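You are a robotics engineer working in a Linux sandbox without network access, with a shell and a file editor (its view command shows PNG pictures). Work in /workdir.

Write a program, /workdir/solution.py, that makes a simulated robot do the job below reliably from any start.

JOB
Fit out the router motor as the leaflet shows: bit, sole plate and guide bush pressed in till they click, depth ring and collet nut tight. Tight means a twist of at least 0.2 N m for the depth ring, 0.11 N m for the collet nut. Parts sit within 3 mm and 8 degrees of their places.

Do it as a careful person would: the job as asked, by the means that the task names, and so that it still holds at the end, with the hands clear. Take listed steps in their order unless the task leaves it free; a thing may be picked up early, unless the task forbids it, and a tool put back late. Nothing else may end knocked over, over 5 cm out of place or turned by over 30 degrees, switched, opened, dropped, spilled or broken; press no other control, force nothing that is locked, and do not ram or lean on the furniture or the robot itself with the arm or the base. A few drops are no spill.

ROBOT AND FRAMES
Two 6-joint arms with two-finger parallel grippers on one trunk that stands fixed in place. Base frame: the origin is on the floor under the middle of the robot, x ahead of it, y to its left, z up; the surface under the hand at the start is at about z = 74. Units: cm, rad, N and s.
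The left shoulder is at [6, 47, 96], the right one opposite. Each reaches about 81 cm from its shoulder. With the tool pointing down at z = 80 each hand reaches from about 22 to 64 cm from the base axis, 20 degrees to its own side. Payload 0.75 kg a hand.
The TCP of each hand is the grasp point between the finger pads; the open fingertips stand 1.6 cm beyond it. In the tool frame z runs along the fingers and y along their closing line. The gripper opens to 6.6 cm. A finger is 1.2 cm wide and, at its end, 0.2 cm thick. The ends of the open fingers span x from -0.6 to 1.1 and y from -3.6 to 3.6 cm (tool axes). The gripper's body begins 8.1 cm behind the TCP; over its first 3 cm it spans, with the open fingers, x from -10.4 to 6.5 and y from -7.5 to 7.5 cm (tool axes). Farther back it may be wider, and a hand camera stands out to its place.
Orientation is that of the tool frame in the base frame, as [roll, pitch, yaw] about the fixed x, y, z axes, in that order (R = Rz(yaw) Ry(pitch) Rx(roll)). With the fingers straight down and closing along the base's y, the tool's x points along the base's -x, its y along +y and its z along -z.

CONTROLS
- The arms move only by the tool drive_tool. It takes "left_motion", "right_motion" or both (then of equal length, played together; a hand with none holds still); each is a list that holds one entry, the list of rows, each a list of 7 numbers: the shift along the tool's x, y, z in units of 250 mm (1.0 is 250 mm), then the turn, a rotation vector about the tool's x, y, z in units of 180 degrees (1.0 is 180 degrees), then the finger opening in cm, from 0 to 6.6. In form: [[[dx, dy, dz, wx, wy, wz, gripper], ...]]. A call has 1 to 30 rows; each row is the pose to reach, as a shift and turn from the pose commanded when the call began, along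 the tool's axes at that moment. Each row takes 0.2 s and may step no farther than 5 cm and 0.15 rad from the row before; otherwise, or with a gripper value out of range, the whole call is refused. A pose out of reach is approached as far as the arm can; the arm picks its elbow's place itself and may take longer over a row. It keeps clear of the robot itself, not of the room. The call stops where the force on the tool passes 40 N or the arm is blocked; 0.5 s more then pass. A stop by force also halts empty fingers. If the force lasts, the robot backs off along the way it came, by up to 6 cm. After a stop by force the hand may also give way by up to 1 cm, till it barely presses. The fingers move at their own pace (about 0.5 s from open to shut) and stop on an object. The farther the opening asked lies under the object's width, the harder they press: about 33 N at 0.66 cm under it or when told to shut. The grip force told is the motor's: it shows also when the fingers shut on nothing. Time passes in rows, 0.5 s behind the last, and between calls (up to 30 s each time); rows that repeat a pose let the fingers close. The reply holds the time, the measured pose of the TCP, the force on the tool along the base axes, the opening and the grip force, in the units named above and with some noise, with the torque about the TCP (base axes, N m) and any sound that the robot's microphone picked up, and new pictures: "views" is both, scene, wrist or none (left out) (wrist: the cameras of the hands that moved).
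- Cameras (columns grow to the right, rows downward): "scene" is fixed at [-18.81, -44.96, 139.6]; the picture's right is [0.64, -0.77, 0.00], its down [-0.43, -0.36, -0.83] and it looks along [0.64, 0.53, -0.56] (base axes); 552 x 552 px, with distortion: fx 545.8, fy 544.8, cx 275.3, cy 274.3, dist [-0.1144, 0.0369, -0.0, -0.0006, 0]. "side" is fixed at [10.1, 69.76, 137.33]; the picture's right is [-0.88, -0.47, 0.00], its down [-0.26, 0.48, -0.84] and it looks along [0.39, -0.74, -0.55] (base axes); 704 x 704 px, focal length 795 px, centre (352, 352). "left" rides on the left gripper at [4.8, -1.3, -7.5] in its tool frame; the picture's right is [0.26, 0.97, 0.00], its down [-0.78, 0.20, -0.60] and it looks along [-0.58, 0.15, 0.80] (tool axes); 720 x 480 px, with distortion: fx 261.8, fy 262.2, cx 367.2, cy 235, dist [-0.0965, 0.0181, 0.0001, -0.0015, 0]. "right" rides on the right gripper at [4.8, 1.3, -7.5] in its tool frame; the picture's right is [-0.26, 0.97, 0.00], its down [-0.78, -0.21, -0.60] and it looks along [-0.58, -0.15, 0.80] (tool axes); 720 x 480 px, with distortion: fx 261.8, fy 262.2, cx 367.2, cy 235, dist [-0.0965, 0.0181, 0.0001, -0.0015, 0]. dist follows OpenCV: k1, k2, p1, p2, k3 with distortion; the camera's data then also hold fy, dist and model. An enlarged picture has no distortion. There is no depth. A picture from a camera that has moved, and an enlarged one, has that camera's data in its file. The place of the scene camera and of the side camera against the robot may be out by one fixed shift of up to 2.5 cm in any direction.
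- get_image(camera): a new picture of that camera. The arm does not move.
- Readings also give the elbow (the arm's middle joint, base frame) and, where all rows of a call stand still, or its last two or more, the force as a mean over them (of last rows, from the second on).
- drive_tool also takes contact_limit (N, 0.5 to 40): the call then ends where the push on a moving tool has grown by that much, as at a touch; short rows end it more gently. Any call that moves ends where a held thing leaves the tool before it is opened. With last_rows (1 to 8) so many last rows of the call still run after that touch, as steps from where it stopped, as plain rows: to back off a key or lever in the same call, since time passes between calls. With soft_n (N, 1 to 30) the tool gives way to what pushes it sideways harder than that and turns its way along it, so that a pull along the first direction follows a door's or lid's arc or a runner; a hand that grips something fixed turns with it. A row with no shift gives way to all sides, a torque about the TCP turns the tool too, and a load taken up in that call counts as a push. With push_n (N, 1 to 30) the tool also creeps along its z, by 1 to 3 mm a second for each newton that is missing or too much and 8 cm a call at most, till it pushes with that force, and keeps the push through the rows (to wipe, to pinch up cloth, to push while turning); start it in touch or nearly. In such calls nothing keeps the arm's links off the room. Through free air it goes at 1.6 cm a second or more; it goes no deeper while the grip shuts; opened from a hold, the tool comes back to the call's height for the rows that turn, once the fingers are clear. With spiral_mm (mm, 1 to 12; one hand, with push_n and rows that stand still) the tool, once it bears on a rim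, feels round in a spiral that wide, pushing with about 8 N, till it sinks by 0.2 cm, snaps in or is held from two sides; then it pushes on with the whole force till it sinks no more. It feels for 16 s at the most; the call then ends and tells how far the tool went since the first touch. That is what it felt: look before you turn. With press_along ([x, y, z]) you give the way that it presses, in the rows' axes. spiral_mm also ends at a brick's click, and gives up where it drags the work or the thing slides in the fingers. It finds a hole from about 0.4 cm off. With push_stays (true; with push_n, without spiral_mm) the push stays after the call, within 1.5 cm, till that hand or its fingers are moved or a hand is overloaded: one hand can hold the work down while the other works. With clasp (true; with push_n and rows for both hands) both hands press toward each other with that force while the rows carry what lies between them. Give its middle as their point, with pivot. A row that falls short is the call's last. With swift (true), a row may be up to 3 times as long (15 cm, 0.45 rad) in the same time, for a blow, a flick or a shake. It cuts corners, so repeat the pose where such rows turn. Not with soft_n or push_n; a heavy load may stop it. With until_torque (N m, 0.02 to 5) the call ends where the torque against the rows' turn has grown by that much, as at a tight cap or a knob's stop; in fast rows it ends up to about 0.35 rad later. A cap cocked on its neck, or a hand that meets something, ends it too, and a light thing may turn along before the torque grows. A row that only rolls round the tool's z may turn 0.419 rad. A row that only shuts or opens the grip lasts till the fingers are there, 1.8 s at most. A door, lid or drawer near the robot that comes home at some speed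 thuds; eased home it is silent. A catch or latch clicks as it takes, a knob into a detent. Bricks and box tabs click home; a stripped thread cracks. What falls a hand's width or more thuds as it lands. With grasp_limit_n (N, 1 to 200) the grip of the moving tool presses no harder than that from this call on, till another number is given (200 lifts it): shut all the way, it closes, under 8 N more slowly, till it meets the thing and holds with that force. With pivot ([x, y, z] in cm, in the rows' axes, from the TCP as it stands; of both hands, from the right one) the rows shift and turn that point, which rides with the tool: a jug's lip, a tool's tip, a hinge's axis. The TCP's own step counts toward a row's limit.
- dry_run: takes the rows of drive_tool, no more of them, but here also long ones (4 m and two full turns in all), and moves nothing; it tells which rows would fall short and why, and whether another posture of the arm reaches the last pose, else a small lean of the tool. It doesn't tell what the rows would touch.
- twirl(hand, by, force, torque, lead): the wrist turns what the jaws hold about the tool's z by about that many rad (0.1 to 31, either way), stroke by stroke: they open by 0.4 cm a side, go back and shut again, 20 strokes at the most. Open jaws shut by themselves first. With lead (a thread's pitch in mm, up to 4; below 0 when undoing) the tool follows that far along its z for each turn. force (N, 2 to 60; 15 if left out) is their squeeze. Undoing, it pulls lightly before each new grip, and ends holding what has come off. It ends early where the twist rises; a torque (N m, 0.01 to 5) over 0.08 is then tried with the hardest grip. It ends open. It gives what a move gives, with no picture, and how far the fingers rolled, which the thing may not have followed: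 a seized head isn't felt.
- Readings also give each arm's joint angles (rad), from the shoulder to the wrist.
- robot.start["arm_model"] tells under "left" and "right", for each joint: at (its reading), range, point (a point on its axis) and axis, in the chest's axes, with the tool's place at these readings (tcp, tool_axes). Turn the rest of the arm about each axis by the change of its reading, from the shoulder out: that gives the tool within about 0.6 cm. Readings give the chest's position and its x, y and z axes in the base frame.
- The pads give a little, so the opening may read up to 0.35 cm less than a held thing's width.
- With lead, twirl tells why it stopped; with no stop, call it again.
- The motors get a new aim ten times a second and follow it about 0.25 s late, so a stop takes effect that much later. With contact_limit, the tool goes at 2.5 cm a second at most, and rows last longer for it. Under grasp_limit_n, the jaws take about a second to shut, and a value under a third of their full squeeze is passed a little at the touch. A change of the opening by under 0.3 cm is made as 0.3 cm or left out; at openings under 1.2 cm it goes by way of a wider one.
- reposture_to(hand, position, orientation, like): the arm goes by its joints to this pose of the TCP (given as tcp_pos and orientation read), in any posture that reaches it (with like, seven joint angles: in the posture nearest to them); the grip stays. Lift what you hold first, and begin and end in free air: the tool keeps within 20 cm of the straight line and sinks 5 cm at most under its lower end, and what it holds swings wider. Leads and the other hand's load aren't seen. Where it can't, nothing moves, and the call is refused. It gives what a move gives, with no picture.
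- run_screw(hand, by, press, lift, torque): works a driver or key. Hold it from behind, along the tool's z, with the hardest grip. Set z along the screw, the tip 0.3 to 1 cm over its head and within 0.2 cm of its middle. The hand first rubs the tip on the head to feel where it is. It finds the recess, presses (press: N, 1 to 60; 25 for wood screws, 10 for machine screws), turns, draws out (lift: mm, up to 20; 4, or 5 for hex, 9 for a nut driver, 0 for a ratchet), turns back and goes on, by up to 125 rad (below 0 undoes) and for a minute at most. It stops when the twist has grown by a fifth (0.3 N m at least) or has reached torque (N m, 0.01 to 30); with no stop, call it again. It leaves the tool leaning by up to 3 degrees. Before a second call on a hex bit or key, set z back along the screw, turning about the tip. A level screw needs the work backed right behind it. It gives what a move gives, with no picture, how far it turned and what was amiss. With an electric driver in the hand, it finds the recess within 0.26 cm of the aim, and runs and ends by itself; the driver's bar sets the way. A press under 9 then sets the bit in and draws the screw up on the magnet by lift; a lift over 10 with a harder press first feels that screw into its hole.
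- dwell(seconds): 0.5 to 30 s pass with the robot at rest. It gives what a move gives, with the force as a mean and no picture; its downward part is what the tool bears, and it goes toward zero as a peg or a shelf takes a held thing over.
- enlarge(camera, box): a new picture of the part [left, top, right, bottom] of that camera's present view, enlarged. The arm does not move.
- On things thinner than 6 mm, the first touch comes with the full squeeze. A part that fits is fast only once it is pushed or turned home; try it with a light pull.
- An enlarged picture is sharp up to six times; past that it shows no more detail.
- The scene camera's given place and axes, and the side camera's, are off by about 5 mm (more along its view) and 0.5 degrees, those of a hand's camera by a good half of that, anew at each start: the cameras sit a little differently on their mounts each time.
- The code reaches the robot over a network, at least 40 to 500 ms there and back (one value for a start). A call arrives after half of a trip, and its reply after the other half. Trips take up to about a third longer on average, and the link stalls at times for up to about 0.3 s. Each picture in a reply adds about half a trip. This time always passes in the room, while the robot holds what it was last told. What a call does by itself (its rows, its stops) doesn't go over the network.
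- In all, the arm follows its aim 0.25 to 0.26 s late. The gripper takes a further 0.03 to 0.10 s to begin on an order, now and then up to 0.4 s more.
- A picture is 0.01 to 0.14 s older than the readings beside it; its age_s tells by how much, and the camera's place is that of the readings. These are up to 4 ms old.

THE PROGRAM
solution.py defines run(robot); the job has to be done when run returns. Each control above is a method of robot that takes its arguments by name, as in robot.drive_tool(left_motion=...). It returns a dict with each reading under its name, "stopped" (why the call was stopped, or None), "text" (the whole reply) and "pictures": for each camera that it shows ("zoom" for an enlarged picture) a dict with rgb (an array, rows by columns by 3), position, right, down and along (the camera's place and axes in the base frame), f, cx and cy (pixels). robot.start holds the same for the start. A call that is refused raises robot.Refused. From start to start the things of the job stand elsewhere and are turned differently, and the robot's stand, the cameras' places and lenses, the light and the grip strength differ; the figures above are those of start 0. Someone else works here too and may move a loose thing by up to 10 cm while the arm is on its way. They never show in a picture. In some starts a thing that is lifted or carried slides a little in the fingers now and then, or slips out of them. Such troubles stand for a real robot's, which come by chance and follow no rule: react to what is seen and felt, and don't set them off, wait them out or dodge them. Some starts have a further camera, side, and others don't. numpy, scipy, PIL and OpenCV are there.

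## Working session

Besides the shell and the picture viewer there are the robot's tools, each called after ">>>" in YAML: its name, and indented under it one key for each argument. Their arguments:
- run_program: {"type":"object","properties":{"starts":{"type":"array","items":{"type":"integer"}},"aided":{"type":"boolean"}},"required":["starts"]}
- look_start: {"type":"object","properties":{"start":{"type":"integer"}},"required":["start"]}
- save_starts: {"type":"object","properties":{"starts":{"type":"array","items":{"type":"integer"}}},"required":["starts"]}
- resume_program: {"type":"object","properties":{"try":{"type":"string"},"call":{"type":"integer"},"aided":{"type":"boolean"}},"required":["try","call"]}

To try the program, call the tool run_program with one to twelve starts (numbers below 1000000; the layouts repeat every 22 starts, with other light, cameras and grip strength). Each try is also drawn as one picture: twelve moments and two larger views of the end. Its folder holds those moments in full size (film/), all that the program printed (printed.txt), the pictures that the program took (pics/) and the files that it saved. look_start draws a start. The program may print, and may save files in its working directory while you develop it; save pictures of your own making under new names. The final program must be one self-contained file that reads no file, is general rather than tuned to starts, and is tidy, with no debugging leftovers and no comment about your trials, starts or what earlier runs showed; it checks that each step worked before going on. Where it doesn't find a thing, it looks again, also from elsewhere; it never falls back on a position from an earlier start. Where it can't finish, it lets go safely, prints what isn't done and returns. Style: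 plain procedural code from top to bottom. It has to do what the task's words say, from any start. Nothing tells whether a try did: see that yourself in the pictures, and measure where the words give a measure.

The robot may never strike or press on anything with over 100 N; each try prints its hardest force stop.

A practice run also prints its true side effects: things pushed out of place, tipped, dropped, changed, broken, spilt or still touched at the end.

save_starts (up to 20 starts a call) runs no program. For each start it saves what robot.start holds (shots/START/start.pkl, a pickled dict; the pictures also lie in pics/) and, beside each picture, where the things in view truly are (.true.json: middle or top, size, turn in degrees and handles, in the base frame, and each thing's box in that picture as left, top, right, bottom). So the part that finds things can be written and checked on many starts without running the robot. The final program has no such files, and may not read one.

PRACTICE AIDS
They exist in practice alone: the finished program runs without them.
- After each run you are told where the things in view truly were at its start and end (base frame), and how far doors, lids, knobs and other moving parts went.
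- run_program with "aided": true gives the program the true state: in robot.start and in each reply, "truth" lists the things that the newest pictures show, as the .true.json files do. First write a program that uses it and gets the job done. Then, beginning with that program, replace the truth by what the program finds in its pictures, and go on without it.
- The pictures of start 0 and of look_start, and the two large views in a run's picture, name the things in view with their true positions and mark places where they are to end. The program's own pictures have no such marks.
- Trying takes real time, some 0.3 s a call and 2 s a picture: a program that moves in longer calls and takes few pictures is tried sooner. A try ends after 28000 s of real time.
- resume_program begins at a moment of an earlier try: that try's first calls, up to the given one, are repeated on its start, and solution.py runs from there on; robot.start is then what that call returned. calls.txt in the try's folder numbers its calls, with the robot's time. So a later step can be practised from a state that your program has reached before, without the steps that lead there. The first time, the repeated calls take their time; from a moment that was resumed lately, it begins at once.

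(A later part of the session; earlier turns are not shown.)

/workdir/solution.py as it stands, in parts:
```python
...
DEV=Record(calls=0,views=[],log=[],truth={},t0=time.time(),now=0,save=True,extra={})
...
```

```bash
cd /workdir/dev && ls parts && wc -l parts/* && cat build.py && grep -n "put_on" parts/*.py && diff -r parts parts_047 && echo same
```

```text
a_geometry.py
b_shapes.py
c_arms.py
d_vision.py
e_calibrate.py
f_survey.py
g_plan.py
h_handle.py
   94 parts/a_geometry.py
  151 parts/b_shapes.py
  329 parts/c_arms.py
  155 parts/d_vision.py
   85 parts/e_calibrate.py
  302 parts/f_survey.py
  173 parts/g_plan.py
  372 parts/h_handle.py
 1661 total
#!/usr/bin/env python
# build.py [experiment.py] [state.pkl]: joins the parts (plus dev hooks and an experiment) into solution.py
import sys,glob,base64,zlib
src=''.join(open(f).read() for f in sorted(glob.glob('/workdir/dev/parts/*.py')))
open('/workdir/dev/sol.py','w').write(src)
if len(sys.argv)>1 and sys.argv[1]!='final':
    st=base64.b64encode(zlib.compress(open(sys.argv[2],'rb').read())).decode() if len(sys.argv)>2 else ''
    src+='\n\nSTATE=%r\n'%st+open('/workdir/dev/hooks.py').read()+'\n'+open(sys.argv[1]).read()
if sys.argv[1:]==['final']: src=''.join(l for l in src.splitlines(True) if not l.rstrip().endswith('#DEV'))
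if len(sys.argv)>1: open('/workdir/solution.py','w').write(src)
parts/h_handle.py:326:def put_on(robot, name):
parts/h_handle.py:350:    if not any(put_on(robot, name) for _ in range(10)):
same
```

```bash
cd /workdir/dev && cat parts/h_handle.py
```

```text
# ---------------------------------------------------------------- picking up and setting down

def holding(hand):
    arm = arms[hand]
    if arm.load and arm.opening < 0.3 * PARTS[arm.load[0]].width:
        say('LOST', arm.load[0], pv(tool_at(hand)))  #DEV
        arm.load = None
    return arm.load is not None


def look_again(robot, hand, name, pose, reach):
    """Finds a part that stands before the hand. Returns the share of its outline that shows, and its pose."""
    shape = SHAPES[name]
    view = look_at(robot, hand, apply(pose, shape.middle), shape.size + reach)
    screens = screens_for(view, name)
    if name == "bit" and not upright(pose):
        shape, view = CUTTER, red_only(view)
    lean = 0.003 if name not in IN_BLOCK and min(abs(lean_of(pose) - lean_of(flat)) for flat in [np.eye(4)] + FALLEN[name]) < 0.1 else 0.05
    pose, found, _ = fit([view], shape, slide(view, shape, pose, reach, screens)[0], (0.3, 0.3, 0.3, lean, lean, 0.1), 16, screens)
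    return found, pose


def fit_load(hand, views, screens):
    """Finds how the held part lies in the fingers now. Returns whether it shows."""
    arm, (name, held) = arms[hand], arms[hand].load
    shape, tool, pads = SHAPES[name], tool_at(hand), shift(z=1)
    swung = tool @ pads @ turn(Y, np.array([-0.14, 0, 0.14])) @ inv(pads) @ held
    starts = [tool @ held] + [slide(view, shape, pose, 0.8, screens)[0] for view in views for pose in swung]
    fits = [fit(views, shape, start, (0.15, 0.15, 0.15, 0.05, 0.05, 0.05), 24, screens) for start in starts]
    pose, found, _ = max(fits, key=lambda result: result[1] + 0.03 * (result is fits[0]))
    say('load %.2f (%.2f) open %.2f' % (found, fits[0][1], arm.opening), 'slip', pv(inv(tool @ held) @ pose), 'at', pv(inv(seat_of(name)) @ pose) if len(views) > 1 else '', [(round(v.found, 2), v.moved.round(2)) for v in views if len(views) > 1])  #DEV
    DEV.log.append(dict(kind='measure', views=[v.index for v in views], poses=[v.pose for v in views], name=name, pose=pose, fingers=[(a.opening, tool_at(h)) for h, a in arms.items()], fitted=dict(fitted)))  #DEV
    if found > FAINT:
        arm.load = name, inv(tool) @ pose
    return found > FAINT


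def look_at_load(robot, hand):
    name, held = arms[hand].load
    view = look_at(robot, hand, apply(tool_at(hand) @ held, SHAPES[name].middle), SHAPES[name].size + 0.8)
    return fit_load(hand, [view], [fingers_in(view)])


def let_go(robot, hand):
    """Opens the fingers just enough and draws them back."""
    arms[hand].load = None
    set_grip(robot, hand, min(OPEN, arms[hand].opening + 1))
    withdraw(robot, hand)


def pick(robot, name, hand, grip, pose):
    """Takes a part from where it stands and lifts it clear. A part that isn't where it was seen is forgotten."""
    arm, width = arms[hand], width_of(name, grip)
    if not reach_for(robot, hand, joints_for(hand, pose @ grip @ shift(z=-6)), gape(width)):
        return False
    for back, reach in ((3, 1.5), (1.2, 0.4)):
        found, seen = look_again(robot, hand, name, pose, reach)
        say('look %.2f' % found, pv(inv(pose) @ seen))  #DEV
        if found < FAINT:
            break
        pose = seen
        go_straight(robot, hand, pose @ grip @ shift(z=-back), pace=0.5)
    else:
        approach(robot, hand, pose @ grip, (pose @ grip)[:3, Z], 0.2)
        set_grip(robot, hand, 0)
        say('gripped %.2f' % arm.opening, DEV.last[hand + '_grasp_force'], pv(inv(pose @ grip) @ tool_at(hand)))  #DEV
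        if 0.3 * width < arm.opening < width + 0.2:
            arm.load = name, inv(tool_at(hand)) @ pose
            go_straight(robot, hand, shift(z=4 if pose[2, 3] < bench_height() + 9 else PARTS[name].hover) @ tool_at(hand), pace=0.4)
        else:
            set_grip(robot, hand, gape(width))
            withdraw(robot, hand)
    del things[name]
    if holding(hand):
        look_at_load(robot, hand)
    else:
        go_straight(robot, hand, shift(z=10) @ tool_at(hand))
    return holding(hand)


def put_down(robot, hand):
    """Sets what the hand holds on the bench, where it can be taken anew. At need the fingertips touch down first."""
    if not holding(hand):
        return
    arm, (name, held) = arms[hand], arms[hand].load
    places = (best_place(name, {hand: (inv(held)[None] @ shift(z=-back), np.zeros(1))})[3] for back in (0, 1.2))
    place = next((place for place in places if place is not None), None)
    say('put down at', place is not None and pv(place))  #DEV
    if place is None or not reach_for(robot, hand, joints_for(hand, shift(z=2.5) @ place @ inv(held))) or not holding(hand):
        return
    look_at_load(robot, hand)
    held = arm.load[1]
    go_straight(robot, hand, shift(z=1.2) @ place @ inv(held), pace=0.4)
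    approach(robot, hand, shift(z=-0.4) @ place @ inv(held))
    say('down', pv(inv(place) @ tool_at(hand) @ held), arm.force)  #DEV
    things[name] = shift(*(spot(tool_at(hand) @ held) - spot(place))[:2]) @ place
    let_go(robot, hand)


# ---------------------------------------------------------------- lining up

def stack():
    """The motor with all that is fitted on it, as one shape."""
    edges, solids = [], []
    for name, pose in fitted.items():
        at = inv(fitted["motor"]) @ pose
        edges += [(kind, apply(at, start), *([apply(at, sizes[0])] if kind == "line" else sizes)) for kind, start, *sizes in SHAPES[name].edges]
        solids += [Record(corners=apply(at, solid.corners), planes=solid.planes @ inv(at), bore=solid.bore, radius=solid.radius,
                          centre=apply(at, (*solid.centre, 0))[:2]) for solid in SHAPES[name].solids]
    return shape(edges, solids)


def both_fingers():
    return [(finger_shape(arm.opening), tool_at(hand)) for hand, arm in arms.items()]


def watch_from(hand, point, work):
    """Joint angles from which a hand sees a point square to the other's view, as that one takes the joint angles in work."""
    other = OTHER[hand]
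    yaw, tilt, away = grid(np.arange(-150, 151, 10) * DEG, np.array([40, 50, 60]) * DEG, (17, 20, 24, 29))
    tools = leaning(yaw, tilt)
    sights = leaning(yaw, tilt + 12 * DEG)[:, :3, Z]
    eyes = point - away[:, None] * sights
    tools[:, :3, 3] = eyes - spot(tools @ arms[hand].mount)
    options = joints_for(hand, tools)
    good = np.flatnonzero(reachable(options))
    options, eyes, away, yaw = options[good], eyes[good], away[good], yaw[good]
    points, radii = arm_spheres(hand, options, OPEN)
    gaps = np.min([room(hand, options, OPEN, alone=True)] + [room_between(points, radii, other, q) - 1.5 for q in work], 0)
    centres, sizes = arm_spheres(other, work[0], arms[other].opening)
    rays = eyes[:, None] + np.linspace(0, 0.85, 12)[:, None] * (point - eyes)[:, None]
    clear = (norm(rays[:, :, None] - centres[sizes > 0], axis=-1) - sizes[sizes > 0]).min((1, 2))
    across = point - spot(tool_at(other, work[0]) @ arms[other].mount)
    costs = strain(options) + away / 10 + 4 * np.cos(yaw - np.arctan2(across[1], across[0])) ** 2 + np.maximum(4 - gaps, 0) ** 2 / 4
    costs = np.where(gaps > 1.5, costs + 20 * (clear < 1.5), np.inf)
    return options[costs.argmin()] if np.isfinite(costs.min()) else None


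def view_of_stack(robot, hand, point, radius, screens):
    """A view of the work whose pose is set right by the fitted parts that it shows."""
    view, whole = look_at(robot, hand, point, radius), stack()
    start = slide(view, whole, fitted["motor"], 0.35, screens)[0]
    seen, view.found, _ = fit([view], whole, start, (0.15, 0.15, 0.15, 0.006, 0.006, 0.006), 12, screens)
    view.pose = fitted["motor"] @ inv(seen) @ view.pose
    view.moved = apply(seen @ inv(fitted["motor"]), point) - point
    return view


def measure(robot, hand):
    """Finds the held part against the fitted ones, with both cameras. Returns whether it is still there."""
    if not holding(hand):
        return False
    name, held = arms[hand].load
    shape, pose = SHAPES[name], tool_at(hand) @ held
    point = (apply(pose, shape.middle) + spot(pose)) / 2 - (0, 0, 0.5)
    views = [view_of_stack(robot, viewer, point, max(shape.size + 0.3, 2.6), both_fingers() + [(shape, pose)]) for viewer in HANDS]
    return fit_load(hand, views, both_fingers() + [(stack(), fitted["motor"])])


def locate(robot, hand, name):
    """Looks how high a part on the motor sits. Returns whether it shows, its height, and where the hand sees the motor shifted to."""
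    shape, pose = SHAPES[name], fitted.pop(name)
    view = view_of_stack(robot, hand, apply(pose, shape.middle), max(shape.size + 0.8, 3), both_fingers() + [(shape, pose)])
    screens, height = both_fingers() + [(stack(), fitted["motor"])], pose[2, 3] - seat_of(name)[2, 3]
    fits = [fit([view], shape, shift(z=up - height) @ pose, (0.03, 0.03, 0.3, 0.02, 0.02, 0.001), 12, screens)
            for up in np.arange(0, max(height, 0) + 0.4, 0.15)]
    seen, found, _ = max(fits, key=lambda result: result[1])
    say('locate', name, hand, '%.2f' % found, pv(inv(seat_of(name)) @ seen), round(view.found, 2), view.moved.round(2))  #DEV
    DEV.log.append(dict(kind='measure', views=[view.index], poses=[view.pose], name=name, pose=seen, fingers=[(a.opening, tool_at(h)) for h, a in arms.items()], fitted=dict(fitted)))  #DEV
    rise = (seen[2, 3] - pose[2, 3]) * (found > FAINT)
    fitted[name] = shift(z=rise) @ pose
    return found > FAINT, height + rise, frame(view.moved)


def insert(robot, hand):
    """Carries the held part over its seat, lines it up and lowers it till it may be let go. Returns whether it got there."""
    arm, name = arms[hand], arms[hand].load[0]
    part, (costs, seats) = PARTS[name], fitting(hand, name, inv(arm.load[1])[None])

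    def tool_for(height):
        return seats[0] @ shift(z=height) @ inv(arm.load[1])

    def height():
        return (inv(seats[0]) @ tool_at(hand) @ arm.load[1])[2, 3]

    work = joints_for(hand, np.array([tool_for(up) for up in (part.entry, part.hover, part.loose)]))
    post = watch_from(OTHER[hand], spot(seats[0]) + (0, 0, part.entry), work) if np.isfinite(costs[0]) else None
    say('insert', name, hand, costs, 'heading %.0f' % np.degrees(yaw_of(tool_for(0)) + np.pi), post is not None)  #DEV
    if post is None or not (reach_for(robot, hand, work[1]) and open_to(robot, OTHER[hand], OPEN)
                            and travel(robot, OTHER[hand], post) and measure(robot, hand)):
        return False
    start = part.entry + 1.1
    for _ in range(8):
        go_straight(robot, hand, tool_for(start), pace=0.4)
        if not measure(robot, hand):
            break
        short = approach(robot, hand, tool_for(max(part.loose, start - 1.7)))
        say('short %.2f' % short, (100 * np.array(DEV.extra['trace'])[-10:, :2]).round().T.tolist(), arm.force)  #DEV
        if short < 0.2 and holding(hand) and height() > part.loose + 0.15:
            approach(robot, hand, tool_for(part.loose), step=0.22)
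            say('height %.2f' % (height() if arm.load else 99), arm.force)  #DEV
        if not measure(robot, hand):
            break
        if height() < part.loose + 0.2:
            return True
        start = height() + 0.9
    if holding(hand):
        go_straight(robot, hand, tool_for(part.hover), pace=0.4, free=False)
    return False


# ---------------------------------------------------------------- making fast

def twist_on(hand):
    """The torque with which the hand turns clockwise about the motor's axis."""
    arm = arms[hand]
    return arm.torque[Z] + np.cross(spot(tool_at(hand)) - spot(fitted["motor"]), arm.force)[Z] / 100


def longest_stroke(name):
    """The hand, grip, and first and last heading for the longest easy turn round a part on the motor."""
    headings, best = np.arange(150, -151, -5) * DEG, (-np.inf, None, None, 0, 0)
    for hand, grip in product(HANDS, SCREWED[name].grips):
        costs = effort(hand, seat_of(name) @ turn(Z, headings) @ grip, ((0, 0), (2, 0)), gape(PARTS[name].width), name)
        for first in range(len(headings) - 6):
            for last in range(first + 6, min(first + 25, len(headings))):
                worth = (last - first) / 8 - costs[first:last + 1].max()
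                if worth > best[0]:
                    best = worth, hand, grip, headings[first], headings[last]
    return best[1:]


def screw_down(robot, name):
    """Turns a part down its thread, stroke by stroke, till it holds the twist twice running or the fingers skid on it."""
    thread, (hand, grip, first, last) = SCREWED[name], longest_stroke(name)
    height, moved, firm, spare = fitted[name][2, 3] - seat_of(name)[2, 3], np.eye(4), 0, 0

    def tools(heading, up=0.0):
        return moved @ seat_of(name) @ shift(z=height + up) @ turn(Z, heading) @ grip

    say('stroke', hand, np.degrees([np.pi - lean_of(grip), first, last]))  #DEV
    if hand is None:
        return False
    there = park(robot, OTHER[hand]) and reach_for(robot, hand, joints_for(hand, tools(first, 1.4)), gape(PARTS[name].width))
    for _ in range(30 if there else 0):
        shows, height, moved = locate(robot, hand, name)
        approach(robot, hand, tools(first), step=0.25)
        gripped = set_grip(robot, hand, 0) > PARTS[name].width - 0.4
        heading, stuck = first, False
        line = 'open %.2f:' % arms[hand].opening  #DEV
        while gripped and heading > last + 0.01 and not stuck:
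            near = height / thread.pitch - (first - heading) / (2 * np.pi) < 0.4
            way = np.linspace(heading, max(last, heading - (0.15 if near else 0.45)), 5)[1:]
            heading, path = way[-1], joints_for(hand, tools(way, (way - first) * thread.pitch / (2 * np.pi)))
            turned = follow(robot, hand, path, free=False, rest=False)
            gripped = turned and arms[hand].opening > PARTS[name].width - 0.4 and norm(arms[hand].force) < 28
            stuck = twist_on(hand) > thread.twist
            line += ' %.2f' % twist_on(hand)  #DEV
        say(line, 'open %.2f' % arms[hand].opening)  #DEV
        rest(robot, hand)
        set_grip(robot, hand, gape(PARTS[name].width))
        take_command(robot, hand)
        down = shows and height < 0.06 + 0.2 * thread.pitch
        firm = stuck * (1 + firm * (first - heading < 0.8))
        spare += down * (first - heading)
        if down and (firm >= 2 or spare > 7):
            withdraw(robot, hand)
            return True
        way = np.r_[heading, np.linspace(heading, first, 16)]
        follow(robot, hand, joints_for(hand, tools(way, np.r_[1.0, np.full(16, 1.4)])))
    misses.append((hand, tools((first + last) / 2)))
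    return False


def press_home(robot, name, heard):
    """Presses a part down with the fingertips till it clicks; heard is the count of clicks before it was put on."""
    press = PRESSED[name]
    holds = touches(press.face, TILTS, range(0, 360, 15))
    costs = {hand: effort(hand, fitted[name] @ holds, ((0, 0), (2.5, 0)), press.opening, name) + 2 * holds[:, 2, 2] for hand in HANDS}
    hand = min(HANDS, key=lambda hand: costs[hand].min())
    hold = holds[costs[hand].argmin()]
    say('press', name, hand, costs[hand].min(), np.degrees(np.pi - lean_of(hold)), 'clicks', len(clicks) - heard)  #DEV
    if np.isfinite(costs[hand].min()) and reach_for(robot, hand, joints_for(hand, shift(z=2.5) @ fitted[name] @ hold), press.opening):
        moved = locate(robot, hand, name)[2]
        for force in (30, 34, 37):
            approach(robot, hand, moved @ shift(z=-0.15) @ fitted[name] @ hold, step=0.2)
            bear_down(robot, hand, force)
            go_straight(robot, hand, shift(z=2.5) @ fitted[name] @ hold, pace=0.5, free=False)
            take_command(robot, hand)
            shows, height, moved = locate(robot, hand, name)
            if len(clicks) > heard and shows and height < 0.4:
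                return True
    misses.append((hand, fitted[name] @ hold))
    return False


def make_fast(robot, name, heard):
    if name in SCREWED:
        return screw_down(robot, name)
    return name not in PRESSED or press_home(robot, name, heard)


# ---------------------------------------------------------------- the job

def still_loose():
    return [name for name in ("block", *PARTS) if name not in fitted]


def fetch(robot, name):
    """Finds a part and picks it up. If that grip won't serve at the motor, sets it down again at a handier place."""
    if name not in things:
        survey(robot, still_loose(), name)
        say('survey', {key: pv(pose)[[0, 1, 5]].tolist() for key, pose in things.items()})  #DEV
    job = name in things and next(filter(None, (plan(name, grips) for grips in grip_sets(name, things[name]))), None)
    say('PLAN', name, job and ("%.1f" % job.cost, job.hand, 'tilt %.0f' % np.degrees(np.pi - lean_of(job.grip)), 'via bench' * (job.place is not None)))  #DEV
    if not job:
        things.pop(name, None)
    elif not pick(robot, name, job.hand, job.grip, job.pose):
        misses.append((job.hand, job.pose @ job.grip))
    elif job.place is not None:
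        put_down(robot, job.hand)


def put_on(robot, name):
    """Brings a part from the bench to its place on the motor. Returns whether it sits there."""
    if not any(map(holding, HANDS)):
        fetch(robot, name)
    hand = next(filter(holding, HANDS), None)
    if hand is None:
        return False
    if not insert(robot, hand):
        put_down(robot, hand)
        return False
    height = (tool_at(hand) @ arms[hand].load[1])[2, 3] - seat_of(name)[2, 3]
    fitted[name] = seat_of(name) @ shift(z=height)
    let_go(robot, hand)
    for viewer in (OTHER[hand], hand):
        shows, height, _ = locate(robot, viewer, name)
        if shows and height < (PARTS[name].loose + 0.3 if name in SCREWED or name in PRESSED else 0.28):
            return True
    things[name] = fitted.pop(name)
    return False


def fit_part(robot, name):
    """Puts a part on and makes it fast. Returns whether that worked."""
    heard = len(clicks)
    if not any(put_on(robot, name) for _ in range(10)):
        return False
    checkpoint(name + '_on')  #DEV
    if not any(make_fast(robot, name, heard) for _ in range(3)):
        return False
    fitted[name] = seat_of(name)
    checkpoint(name)  #DEV
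    return True


def run(robot):
    wake(robot)
    left = list(PARTS)
    if calibrate(robot):
        say('calibrated', pv(fitted['motor']))  #DEV
        survey(robot, still_loose())
        say('survey', {key: pv(pose)[[0, 1, 5]].tolist() for key, pose in things.items()})  #DEV
        while left and fit_part(robot, left[0]):
            left.pop(0)
    for hand in HANDS:
        put_down(robot, hand)
        park(robot, hand)
    print("Not done: " + ", ".join(left) if left else "The router is fitted out.")
```

```bash
cd /workdir/dev && sed -i 's/put_on(robot, name) for _ in range(10)/put_on(robot, name) for _ in range(14)/' parts/h_handle.py && python build.py final && python - <<'E'
import ast,re,collections
src=open('/workdir/solution.py').read()
t=ast.parse(src)
defs=[]
for n in t.body:
    if isinstance(n,ast.FunctionDef): defs.append(n.name)
    elif isinstance(n,ast.Assign):
        for x in n.targets:
            for y in ast.walk(x):
                if isinstance(y,ast.Name): defs.append(y.id)
    elif isinstance(n,(ast.Import,ast.ImportFrom)):
        defs+= [a.asname or a.name for a in n.names]
loads=collections.Counter(n.id for n in ast.walk(t) if isinstance(n,ast.Name) and isinstance(n.ctx,ast.Load))
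print('unused',[d for d in defs if not loads[d]])
# unused locals / params
for f in ast.walk(t):
    if isinstance(f,ast.FunctionDef):
        st={n.id for n in ast.walk(f) if isinstance(n,ast.Name) and isinstance(n.ctx,ast.Store)}|{a.arg for a in f.args.args}
        ld={n.id for n in ast.walk(f) if isinstance(n,ast.Name) and isinstance(n.ctx,ast.Load)}
        u=st-ld-{'_'}
        if u: print(f.name,u)
# attributes stored but never loaded
sa=collections.Counter(n.attr for n in ast.walk(t) if isinstance(n,ast.Attribute) and isinstance(n.ctx,ast.Store))
kw=collections.Counter(k.arg for n in ast.walk(t) if isinstance(n,ast.Call) and getattr(n.func,'id','')=='Record' for k in n.keywords)
la=collections.Counter(n.attr for n in ast.walk(t) if isinstance(n,ast.Attribute) and isinstance(n.ctx,ast.Load))
print('attrs',[a for a in list(sa)+list(kw) if not la[a]])
print(len(src.splitlines()), max(map(len,src.splitlines())))
print(re.findall(r'.*(?:DEV|say\(|checkpoint|open\().*',src))
E
```

```text
unused ['wrap', 'run']
attrs ['found', None, 'cost']
1630 157
[]
```

```bash
cd /workdir/dev && cat parts/a_geometry.py parts/b_shapes.py | grep -v '#DEV$'
```

```text
"""Fits out the trim router as its leaflet shows.

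The arms are first calibrated on the motor's jig. Each part is then found with the hand cameras,
picked up with a leaning hand, lined up over its place while both cameras watch, and pressed or
screwed home. Lengths are in cm, angles in rad, poses are 4 x 4 matrices in the base frame.
"""
from itertools import product
from types import SimpleNamespace as Record

import cv2
import numpy as np
from numpy.linalg import inv, norm
from scipy.optimize import least_squares
from scipy.spatial import ConvexHull
from scipy.spatial.transform import Rotation

DEG = np.pi / 180
X, Y, Z = range(3)
HANDS = ("left", "right")
OTHER = {"left": "right", "right": "left"}
SIDE = {"left": 1, "right": -1}
OPEN = 6.6

arms = {}      # hand -> its joints, calibration, grip and load
things = {}    # name -> pose of each thing that stands free, as last seen
fitted = {}    # name -> pose of each part on the motor, the motor included
clicks = []    # the times at which a snap was heard
misses = []    # hand and tool pose of each grip that came to nothing


# ---------------------------------------------------------------- geometry

def frame(position=(0, 0, 0), axes=np.eye(3)):
    position = np.asarray(position, float)
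    pose = np.zeros(np.broadcast_shapes(position.shape[:-1], np.shape(axes)[:-2]) + (4, 4))
    pose[..., :3, :3], pose[..., :3, 3], pose[..., 3, 3] = axes, position, 1
    return pose


def shift(x=0, y=0, z=0):
    return frame(np.stack(np.broadcast_arrays(x, y, z), -1))


def turn(axis, angle):
    i, j = (axis + 1) % 3, (axis + 2) % 3
    pose = np.zeros(np.shape(angle) + (4, 4))
    pose[..., axis, axis] = pose[..., 3, 3] = 1
    pose[..., i, i] = pose[..., j, j] = np.cos(angle)
    pose[..., j, i], pose[..., i, j] = np.sin(angle), -np.sin(angle)
    return pose


def motion(vector):
    """The pose for a shift and a rotation vector."""
    return frame(vector[..., :3], Rotation.from_rotvec(vector[..., 3:]).as_matrix())


def vector_of(pose):
    return np.concatenate([pose[..., :3, 3], Rotation.from_matrix(pose[..., :3, :3]).as_rotvec()], -1)


def apply(pose, points):
    return np.asarray(points) @ pose[..., :3, :3].swapaxes(-1, -2) + (pose[:3, 3] if pose.ndim == 2 else pose[..., None, :3, 3])


def spot(pose):
    return pose[..., :3, 3]


def yaw_of(pose):
    return np.arctan2(pose[1, 0], pose[0, 0])


def lean_of(pose):
    return np.arccos(np.clip(pose[2, 2], -1, 1))


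def wrap(angle):
    return (angle + np.pi) % (2 * np.pi) - np.pi


def about(point, change):
    """The change of pose, given along the base's axes, as it acts about a point."""
    return frame(point) @ change @ frame(-np.asarray(point))


def between(a, b, count):
    """Poses on the straight way from a to b, b included."""
    return a @ motion(np.linspace(0, 1, count + 1)[1:, None] * vector_of(inv(a) @ b))


def grid(*axes):
    """All combinations of the given values, as one array for each axis."""
    return np.array(list(product(*axes)), float).T


# ---------------------------------------------------------------- shapes
# A shape has edges, which are sought in pictures, and solids, which hide things and are steered round.
# Its origin is the middle of its foot, and z is up as it stands on the motor.

def line(a, b):
    return ("line", np.array(a, float), np.array(b, float))


def rim(radius, z, x=0, y=0):
    return ("rim", np.array([x, y, z], float), radius)


def flank(radius, z0, z1, x=0, y=0):
    return ("flank", np.array([x, y, z0], float), radius, z1 - z0)


def cuboid(x, y, z0, z1):
    corners = [(-x, -y), (x, -y), (x, y), (-x, y)]
    edges = [line((*a, z), (*b, z)) for z in (z0, z1) for a, b in zip(corners, corners[1:] + corners[:1])]
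    return edges + [line((*a, z0), (*a, z1)) for a in corners]


def hull(corners, bore=0):
    corners = np.array(corners, float)
    planes = np.unique(ConvexHull(corners).equations.round(6), axis=0)
    return Record(corners=corners, planes=planes, bore=bore, radius=0, centre=np.zeros(2))


def box(x0, x1, y0, y1, z0, z1, bore=0):
    return hull(list(product((x0, x1), (y0, y1), (z0, z1))), bore)


def drum(radius, z0, z1, bore=0, x=0, y=0):
    corners = [(x + radius * np.cos(a), y + radius * np.sin(a), z) for a in np.arange(16) * np.pi / 8 for z in (z0, z1)]
    planes = np.array([[0, 0, -1, z0], [0, 0, 1, -z1]], float)
    return Record(corners=np.array(corners), planes=planes, bore=bore, radius=radius, centre=np.array([x, y]))


def shape(edges, solids, rough=0.015):
    """Rough is how far the true edges may stray from the given ones."""
    corners = np.vstack([solid.corners for solid in solids])
    middle = (corners.min(0) + corners.max(0)) / 2
    return Record(edges=edges, solids=solids, rough=rough, corners=corners, middle=middle, size=norm(corners - middle, axis=1).max())


def motor_shape():
    edges = cuboid(6, 8, 0, 1.8) + cuboid(4.6, 5.6, 1.8, 3.6)
    edges += [rim(0.375, 1.8, x, y) for x in (-4.8, 4.8) for y in (-6.9, 6.9)]
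    edges += [rim(3.5, 3.6), flank(3.5, 3.6, 4.8), flank(3.19, 4.9, 8.0), flank(2.445, 10.2, 13.85), rim(2.445, 13.85),
              rim(2.255, 14.04), flank(0.868, 14.04, 16.55), rim(0.868, 14.04), rim(0.728, 16.65)]
    edges += [line((-2.42, y, 10.2), (-2.42, y, 13.85)) for y in (-0.35, 0.35)]
    return shape(edges, [box(-6, 6, -8, 8, 0, 1.8), box(-4.6, 4.6, -5.6, 5.6, 0, 3.6), drum(3.5, 3.6, 4.9),
                         drum(3.19, 4.8, 8.3), drum(2.445, 8.2, 13.85), drum(2.255, 8.2, 14.04), drum(0.868, 14, 16.65)])


def base_shape():
    half, inner, rib, wing = 2.895, 2.51, 2.02, 4.49
    sleeve, floor, under, top = 3.6, 4.13, 8.63, 9.07
    edges = [rim(2.9, 0), flank(2.9, 0, sleeve), rim(inner, floor)]
    edges += [line((x, -y, z), (x, y, z)) for x in (-half, half) for y, z in ((half, sleeve), (inner, floor))]
    solids = [drum(2.9, 0, sleeve, inner), box(-half, half, -half, half, sleeve, floor, inner)]
    for s in (1, -1):
        edges += [line((x, s * y, top), (x, s * wing, top)) for x, y in ((-half, rib), (half, inner))]
        edges += [line((-half, s * y, z), (half, s * y, z)) for y, z in ((wing, under), (wing, top), (half, sleeve))]
        edges += [line((-1.92, s * inner, z), (half, s * inner, z)) for z in (floor, top)]
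        edges += [line((half, s * inner, floor), (half, s * inner, top))]
        for x in (-half, half):
            edges += [line((x, s * half, under), (x, s * wing, under)), line((x, s * wing, under), (x, s * wing, top)),
                      line((x, s * half, sleeve), (x, s * half, under))]
        edges += [line((x, s * rib, floor), (x, s * rib, top)) for x in (-half, -2.7, -2.25, -1.92)]
        edges += [line((x, s * rib, top), (x, s * inner, top)) for x in (-2.7, -2.25, -1.92)]
        edges += [rim(0.295, top, 0, s * 3.7), flank(0.295, top, 9.5, 0, s * 3.7), rim(0.18, 9.6, 0, s * 3.7)]
        solids += [box(-half, half, s * inner, s * half, sleeve, top), box(-half, half, s * inner, s * wing, under, top),
                   box(-half, -2.7, s * rib, s * half, floor, top), box(-2.25, -1.92, s * rib, s * half, floor, top),
                   drum(0.295, top, 9.5, 0, 0, s * 3.7)]
    return shape(edges, solids)


def finger_shape(opening):
    edges, solids = [], []
    for s in (1, -1):
        def at(x, y, z):
            return x, s * (opening / 2 + y), z
        edges += [line(at(-0.5, 0, 1.6), at(0.7, 0, 1.6)), line(at(0.7, 0, 1.6), at(0.7, 0.2, 1.6)),
                  line(at(-0.5, 0, 1.6), at(-1.1, 0.17, -0.4)), line(at(0.7, 0.2, 1.6), at(1.3, 0.9, -0.4))]
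        sections = ((1.6, -0.5, 0.7, 0, 0.2), (-3, -1.9, 2.2, 0.39, 1.9), (-5, -2.5, 3.3, 0.55, 2.6), (-7.5, -2, 2.3, 0.6, 2.7))
        solids.append(hull([at(x, y, z) for z, x0, x1, y0, y1 in sections for x in (x0, x1) for y in (y0, y1)]))
    return shape(edges, solids)


SHAPES = {
    "motor": motor_shape(),
    "base": base_shape(),
    "ring": shape([rim(r, z) for r in (2.9, 2.55) for z in (0, 1.4)] + [flank(2.98, 0, 1.4)], [drum(2.9, 0, 1.4, 2.55)], 0.04),
    "collet": shape([rim(0.6, 0), rim(0.6, 2.57), flank(0.6, 0, 2.57), rim(0.41, 0), rim(0.41, 2.57)], [drum(0.6, 0, 2.57)]),
    "nut": shape([rim(1.3, 0), rim(0.97, 0), flank(1.3, 0, 2), rim(1.32, 2), rim(1.125, 2.2), rim(0.56, 2.2)],
                 [drum(1.31, 0, 2), drum(1.125, 0, 2.2)], 0.025),
    "bit": shape([rim(0.4, 0), flank(0.4, 0, 3.6), rim(0.5, 3.6), flank(0.5, 3.6, 6.4), rim(0.5, 6.4)], [drum(0.4, 0, 3.7), drum(0.5, 3.6, 6.4)]),
    "shield": shape(cuboid(0.15, 2.3, 0, 4.8), [box(-0.15, 0.15, -2.3, 2.3, 0, 4.8)]),
    "sole": shape(cuboid(2.89, 4.49, 0, 0.77) + [rim(1.5, 0.77), rim(1.19, 0.38), rim(1.19, 0), rim(0.375, 0.77, 0, 3.7), rim(0.375, 0.77, 0, -3.7)],
                  [box(-2.89, 2.89, -4.49, 4.49, 0, 0.38, 1.19), box(-2.89, 2.89, -4.49, 4.49, 0.28, 0.77, 1.5)]),
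    "bush": shape([rim(1.45, 0), rim(1.45, 0.39), flank(1.45, 0, 0.39), rim(0.85, 0.39), flank(0.85, 0.39, 1.31), rim(0.85, 1.31), rim(0.63, 1.31)],
                  [drum(1.45, 0, 0.39, 0.63), drum(0.85, 0, 1.31, 0.63)]),
    "block": shape(cuboid(3.5, 7.5, 0, 1.8) + [rim(0.64, 1.8, 0, 5)], [box(-3.5, 3.5, -7.5, 7.5, 0, 1.8)]),
    "rest": shape([], [box(-3.5, 3.5, -3.5, 3.5, 0, 1.35)]),
    "leaflet": shape([], [hull([(x, y, z) for y in (-21, 21) for x, z in ((-9.65, 0), (9.65, 0), (9.65, 26.5), (8, 26.5))])]),
    "wall": shape([], [box(0, 10, -90, 90, 0, 80)]),
    "trunk": shape([], [box(-30, 19, -70, 70, 0, 84.7)]),
}
SLITS = [line(*apply(turn(Z, k * np.pi / 3), [(0.6, y, 1.15), (0.6, y, 2.57)])) for k in range(6) for y in (-0.03, 0.03)]
SLIT_COLLET = shape(SHAPES["collet"].edges + SLITS, SHAPES["collet"].solids)    # tells its two ends apart
CUTTER = shape(SHAPES["bit"].edges[2:], SHAPES["bit"].solids[1:], 0.06)


def distances(shape, points):
    """How far the points, given in the shape's frame, are from it at the least (below zero inside it)."""
    nearest = np.full(len(points), np.inf)
    for solid in shape.solids:
        away = (points @ solid.planes[:, :3].T + solid.planes[:, 3]).max(1)
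        if solid.radius:
            away = np.maximum(away, norm(points[:, :2] - solid.centre, axis=1) - solid.radius)
        if solid.bore:
            away = np.maximum(away, solid.bore - norm(points[:, :2], axis=1))
        nearest = np.minimum(nearest, away)
    return nearest


def through_circle(start, way, radius):
    a, b = (way[:, :2] ** 2).sum(1) + 1e-12, (start * way[:, :2]).sum(1)
    root = np.sqrt(np.maximum(b * b - a * ((start ** 2).sum(1) - radius ** 2), 0))
    return (-b - root) / a, (-b + root) / a


def hidden(shape, points, eye, slack):
    """Which points the shape, shrunk by the slack, hides from the eye; all in the shape's frame."""
    way, covered = eye - points, np.zeros(len(points), bool)
    for solid in shape.solids:
        rate = way @ solid.planes[:, :3].T + 1e-12
        meets = -(points @ solid.planes[:, :3].T + solid.planes[:, 3] + slack) / rate
        enter, leave = np.where(rate < 0, meets, 0).max(1, initial=0), np.where(rate > 0, meets, 1).min(1, initial=1)
        if solid.radius:
            a, b = through_circle(points[:, :2] - solid.centre, way, solid.radius - slack)
            enter, leave = np.maximum(enter, a), np.minimum(leave, b)
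        hit = leave > enter + 1e-7
        if solid.bore:
            a, b = through_circle(points[:, :2], way, solid.bore + slack)
            hit &= (enter < a) | (leave > b)
        covered |= hit
    return covered
```

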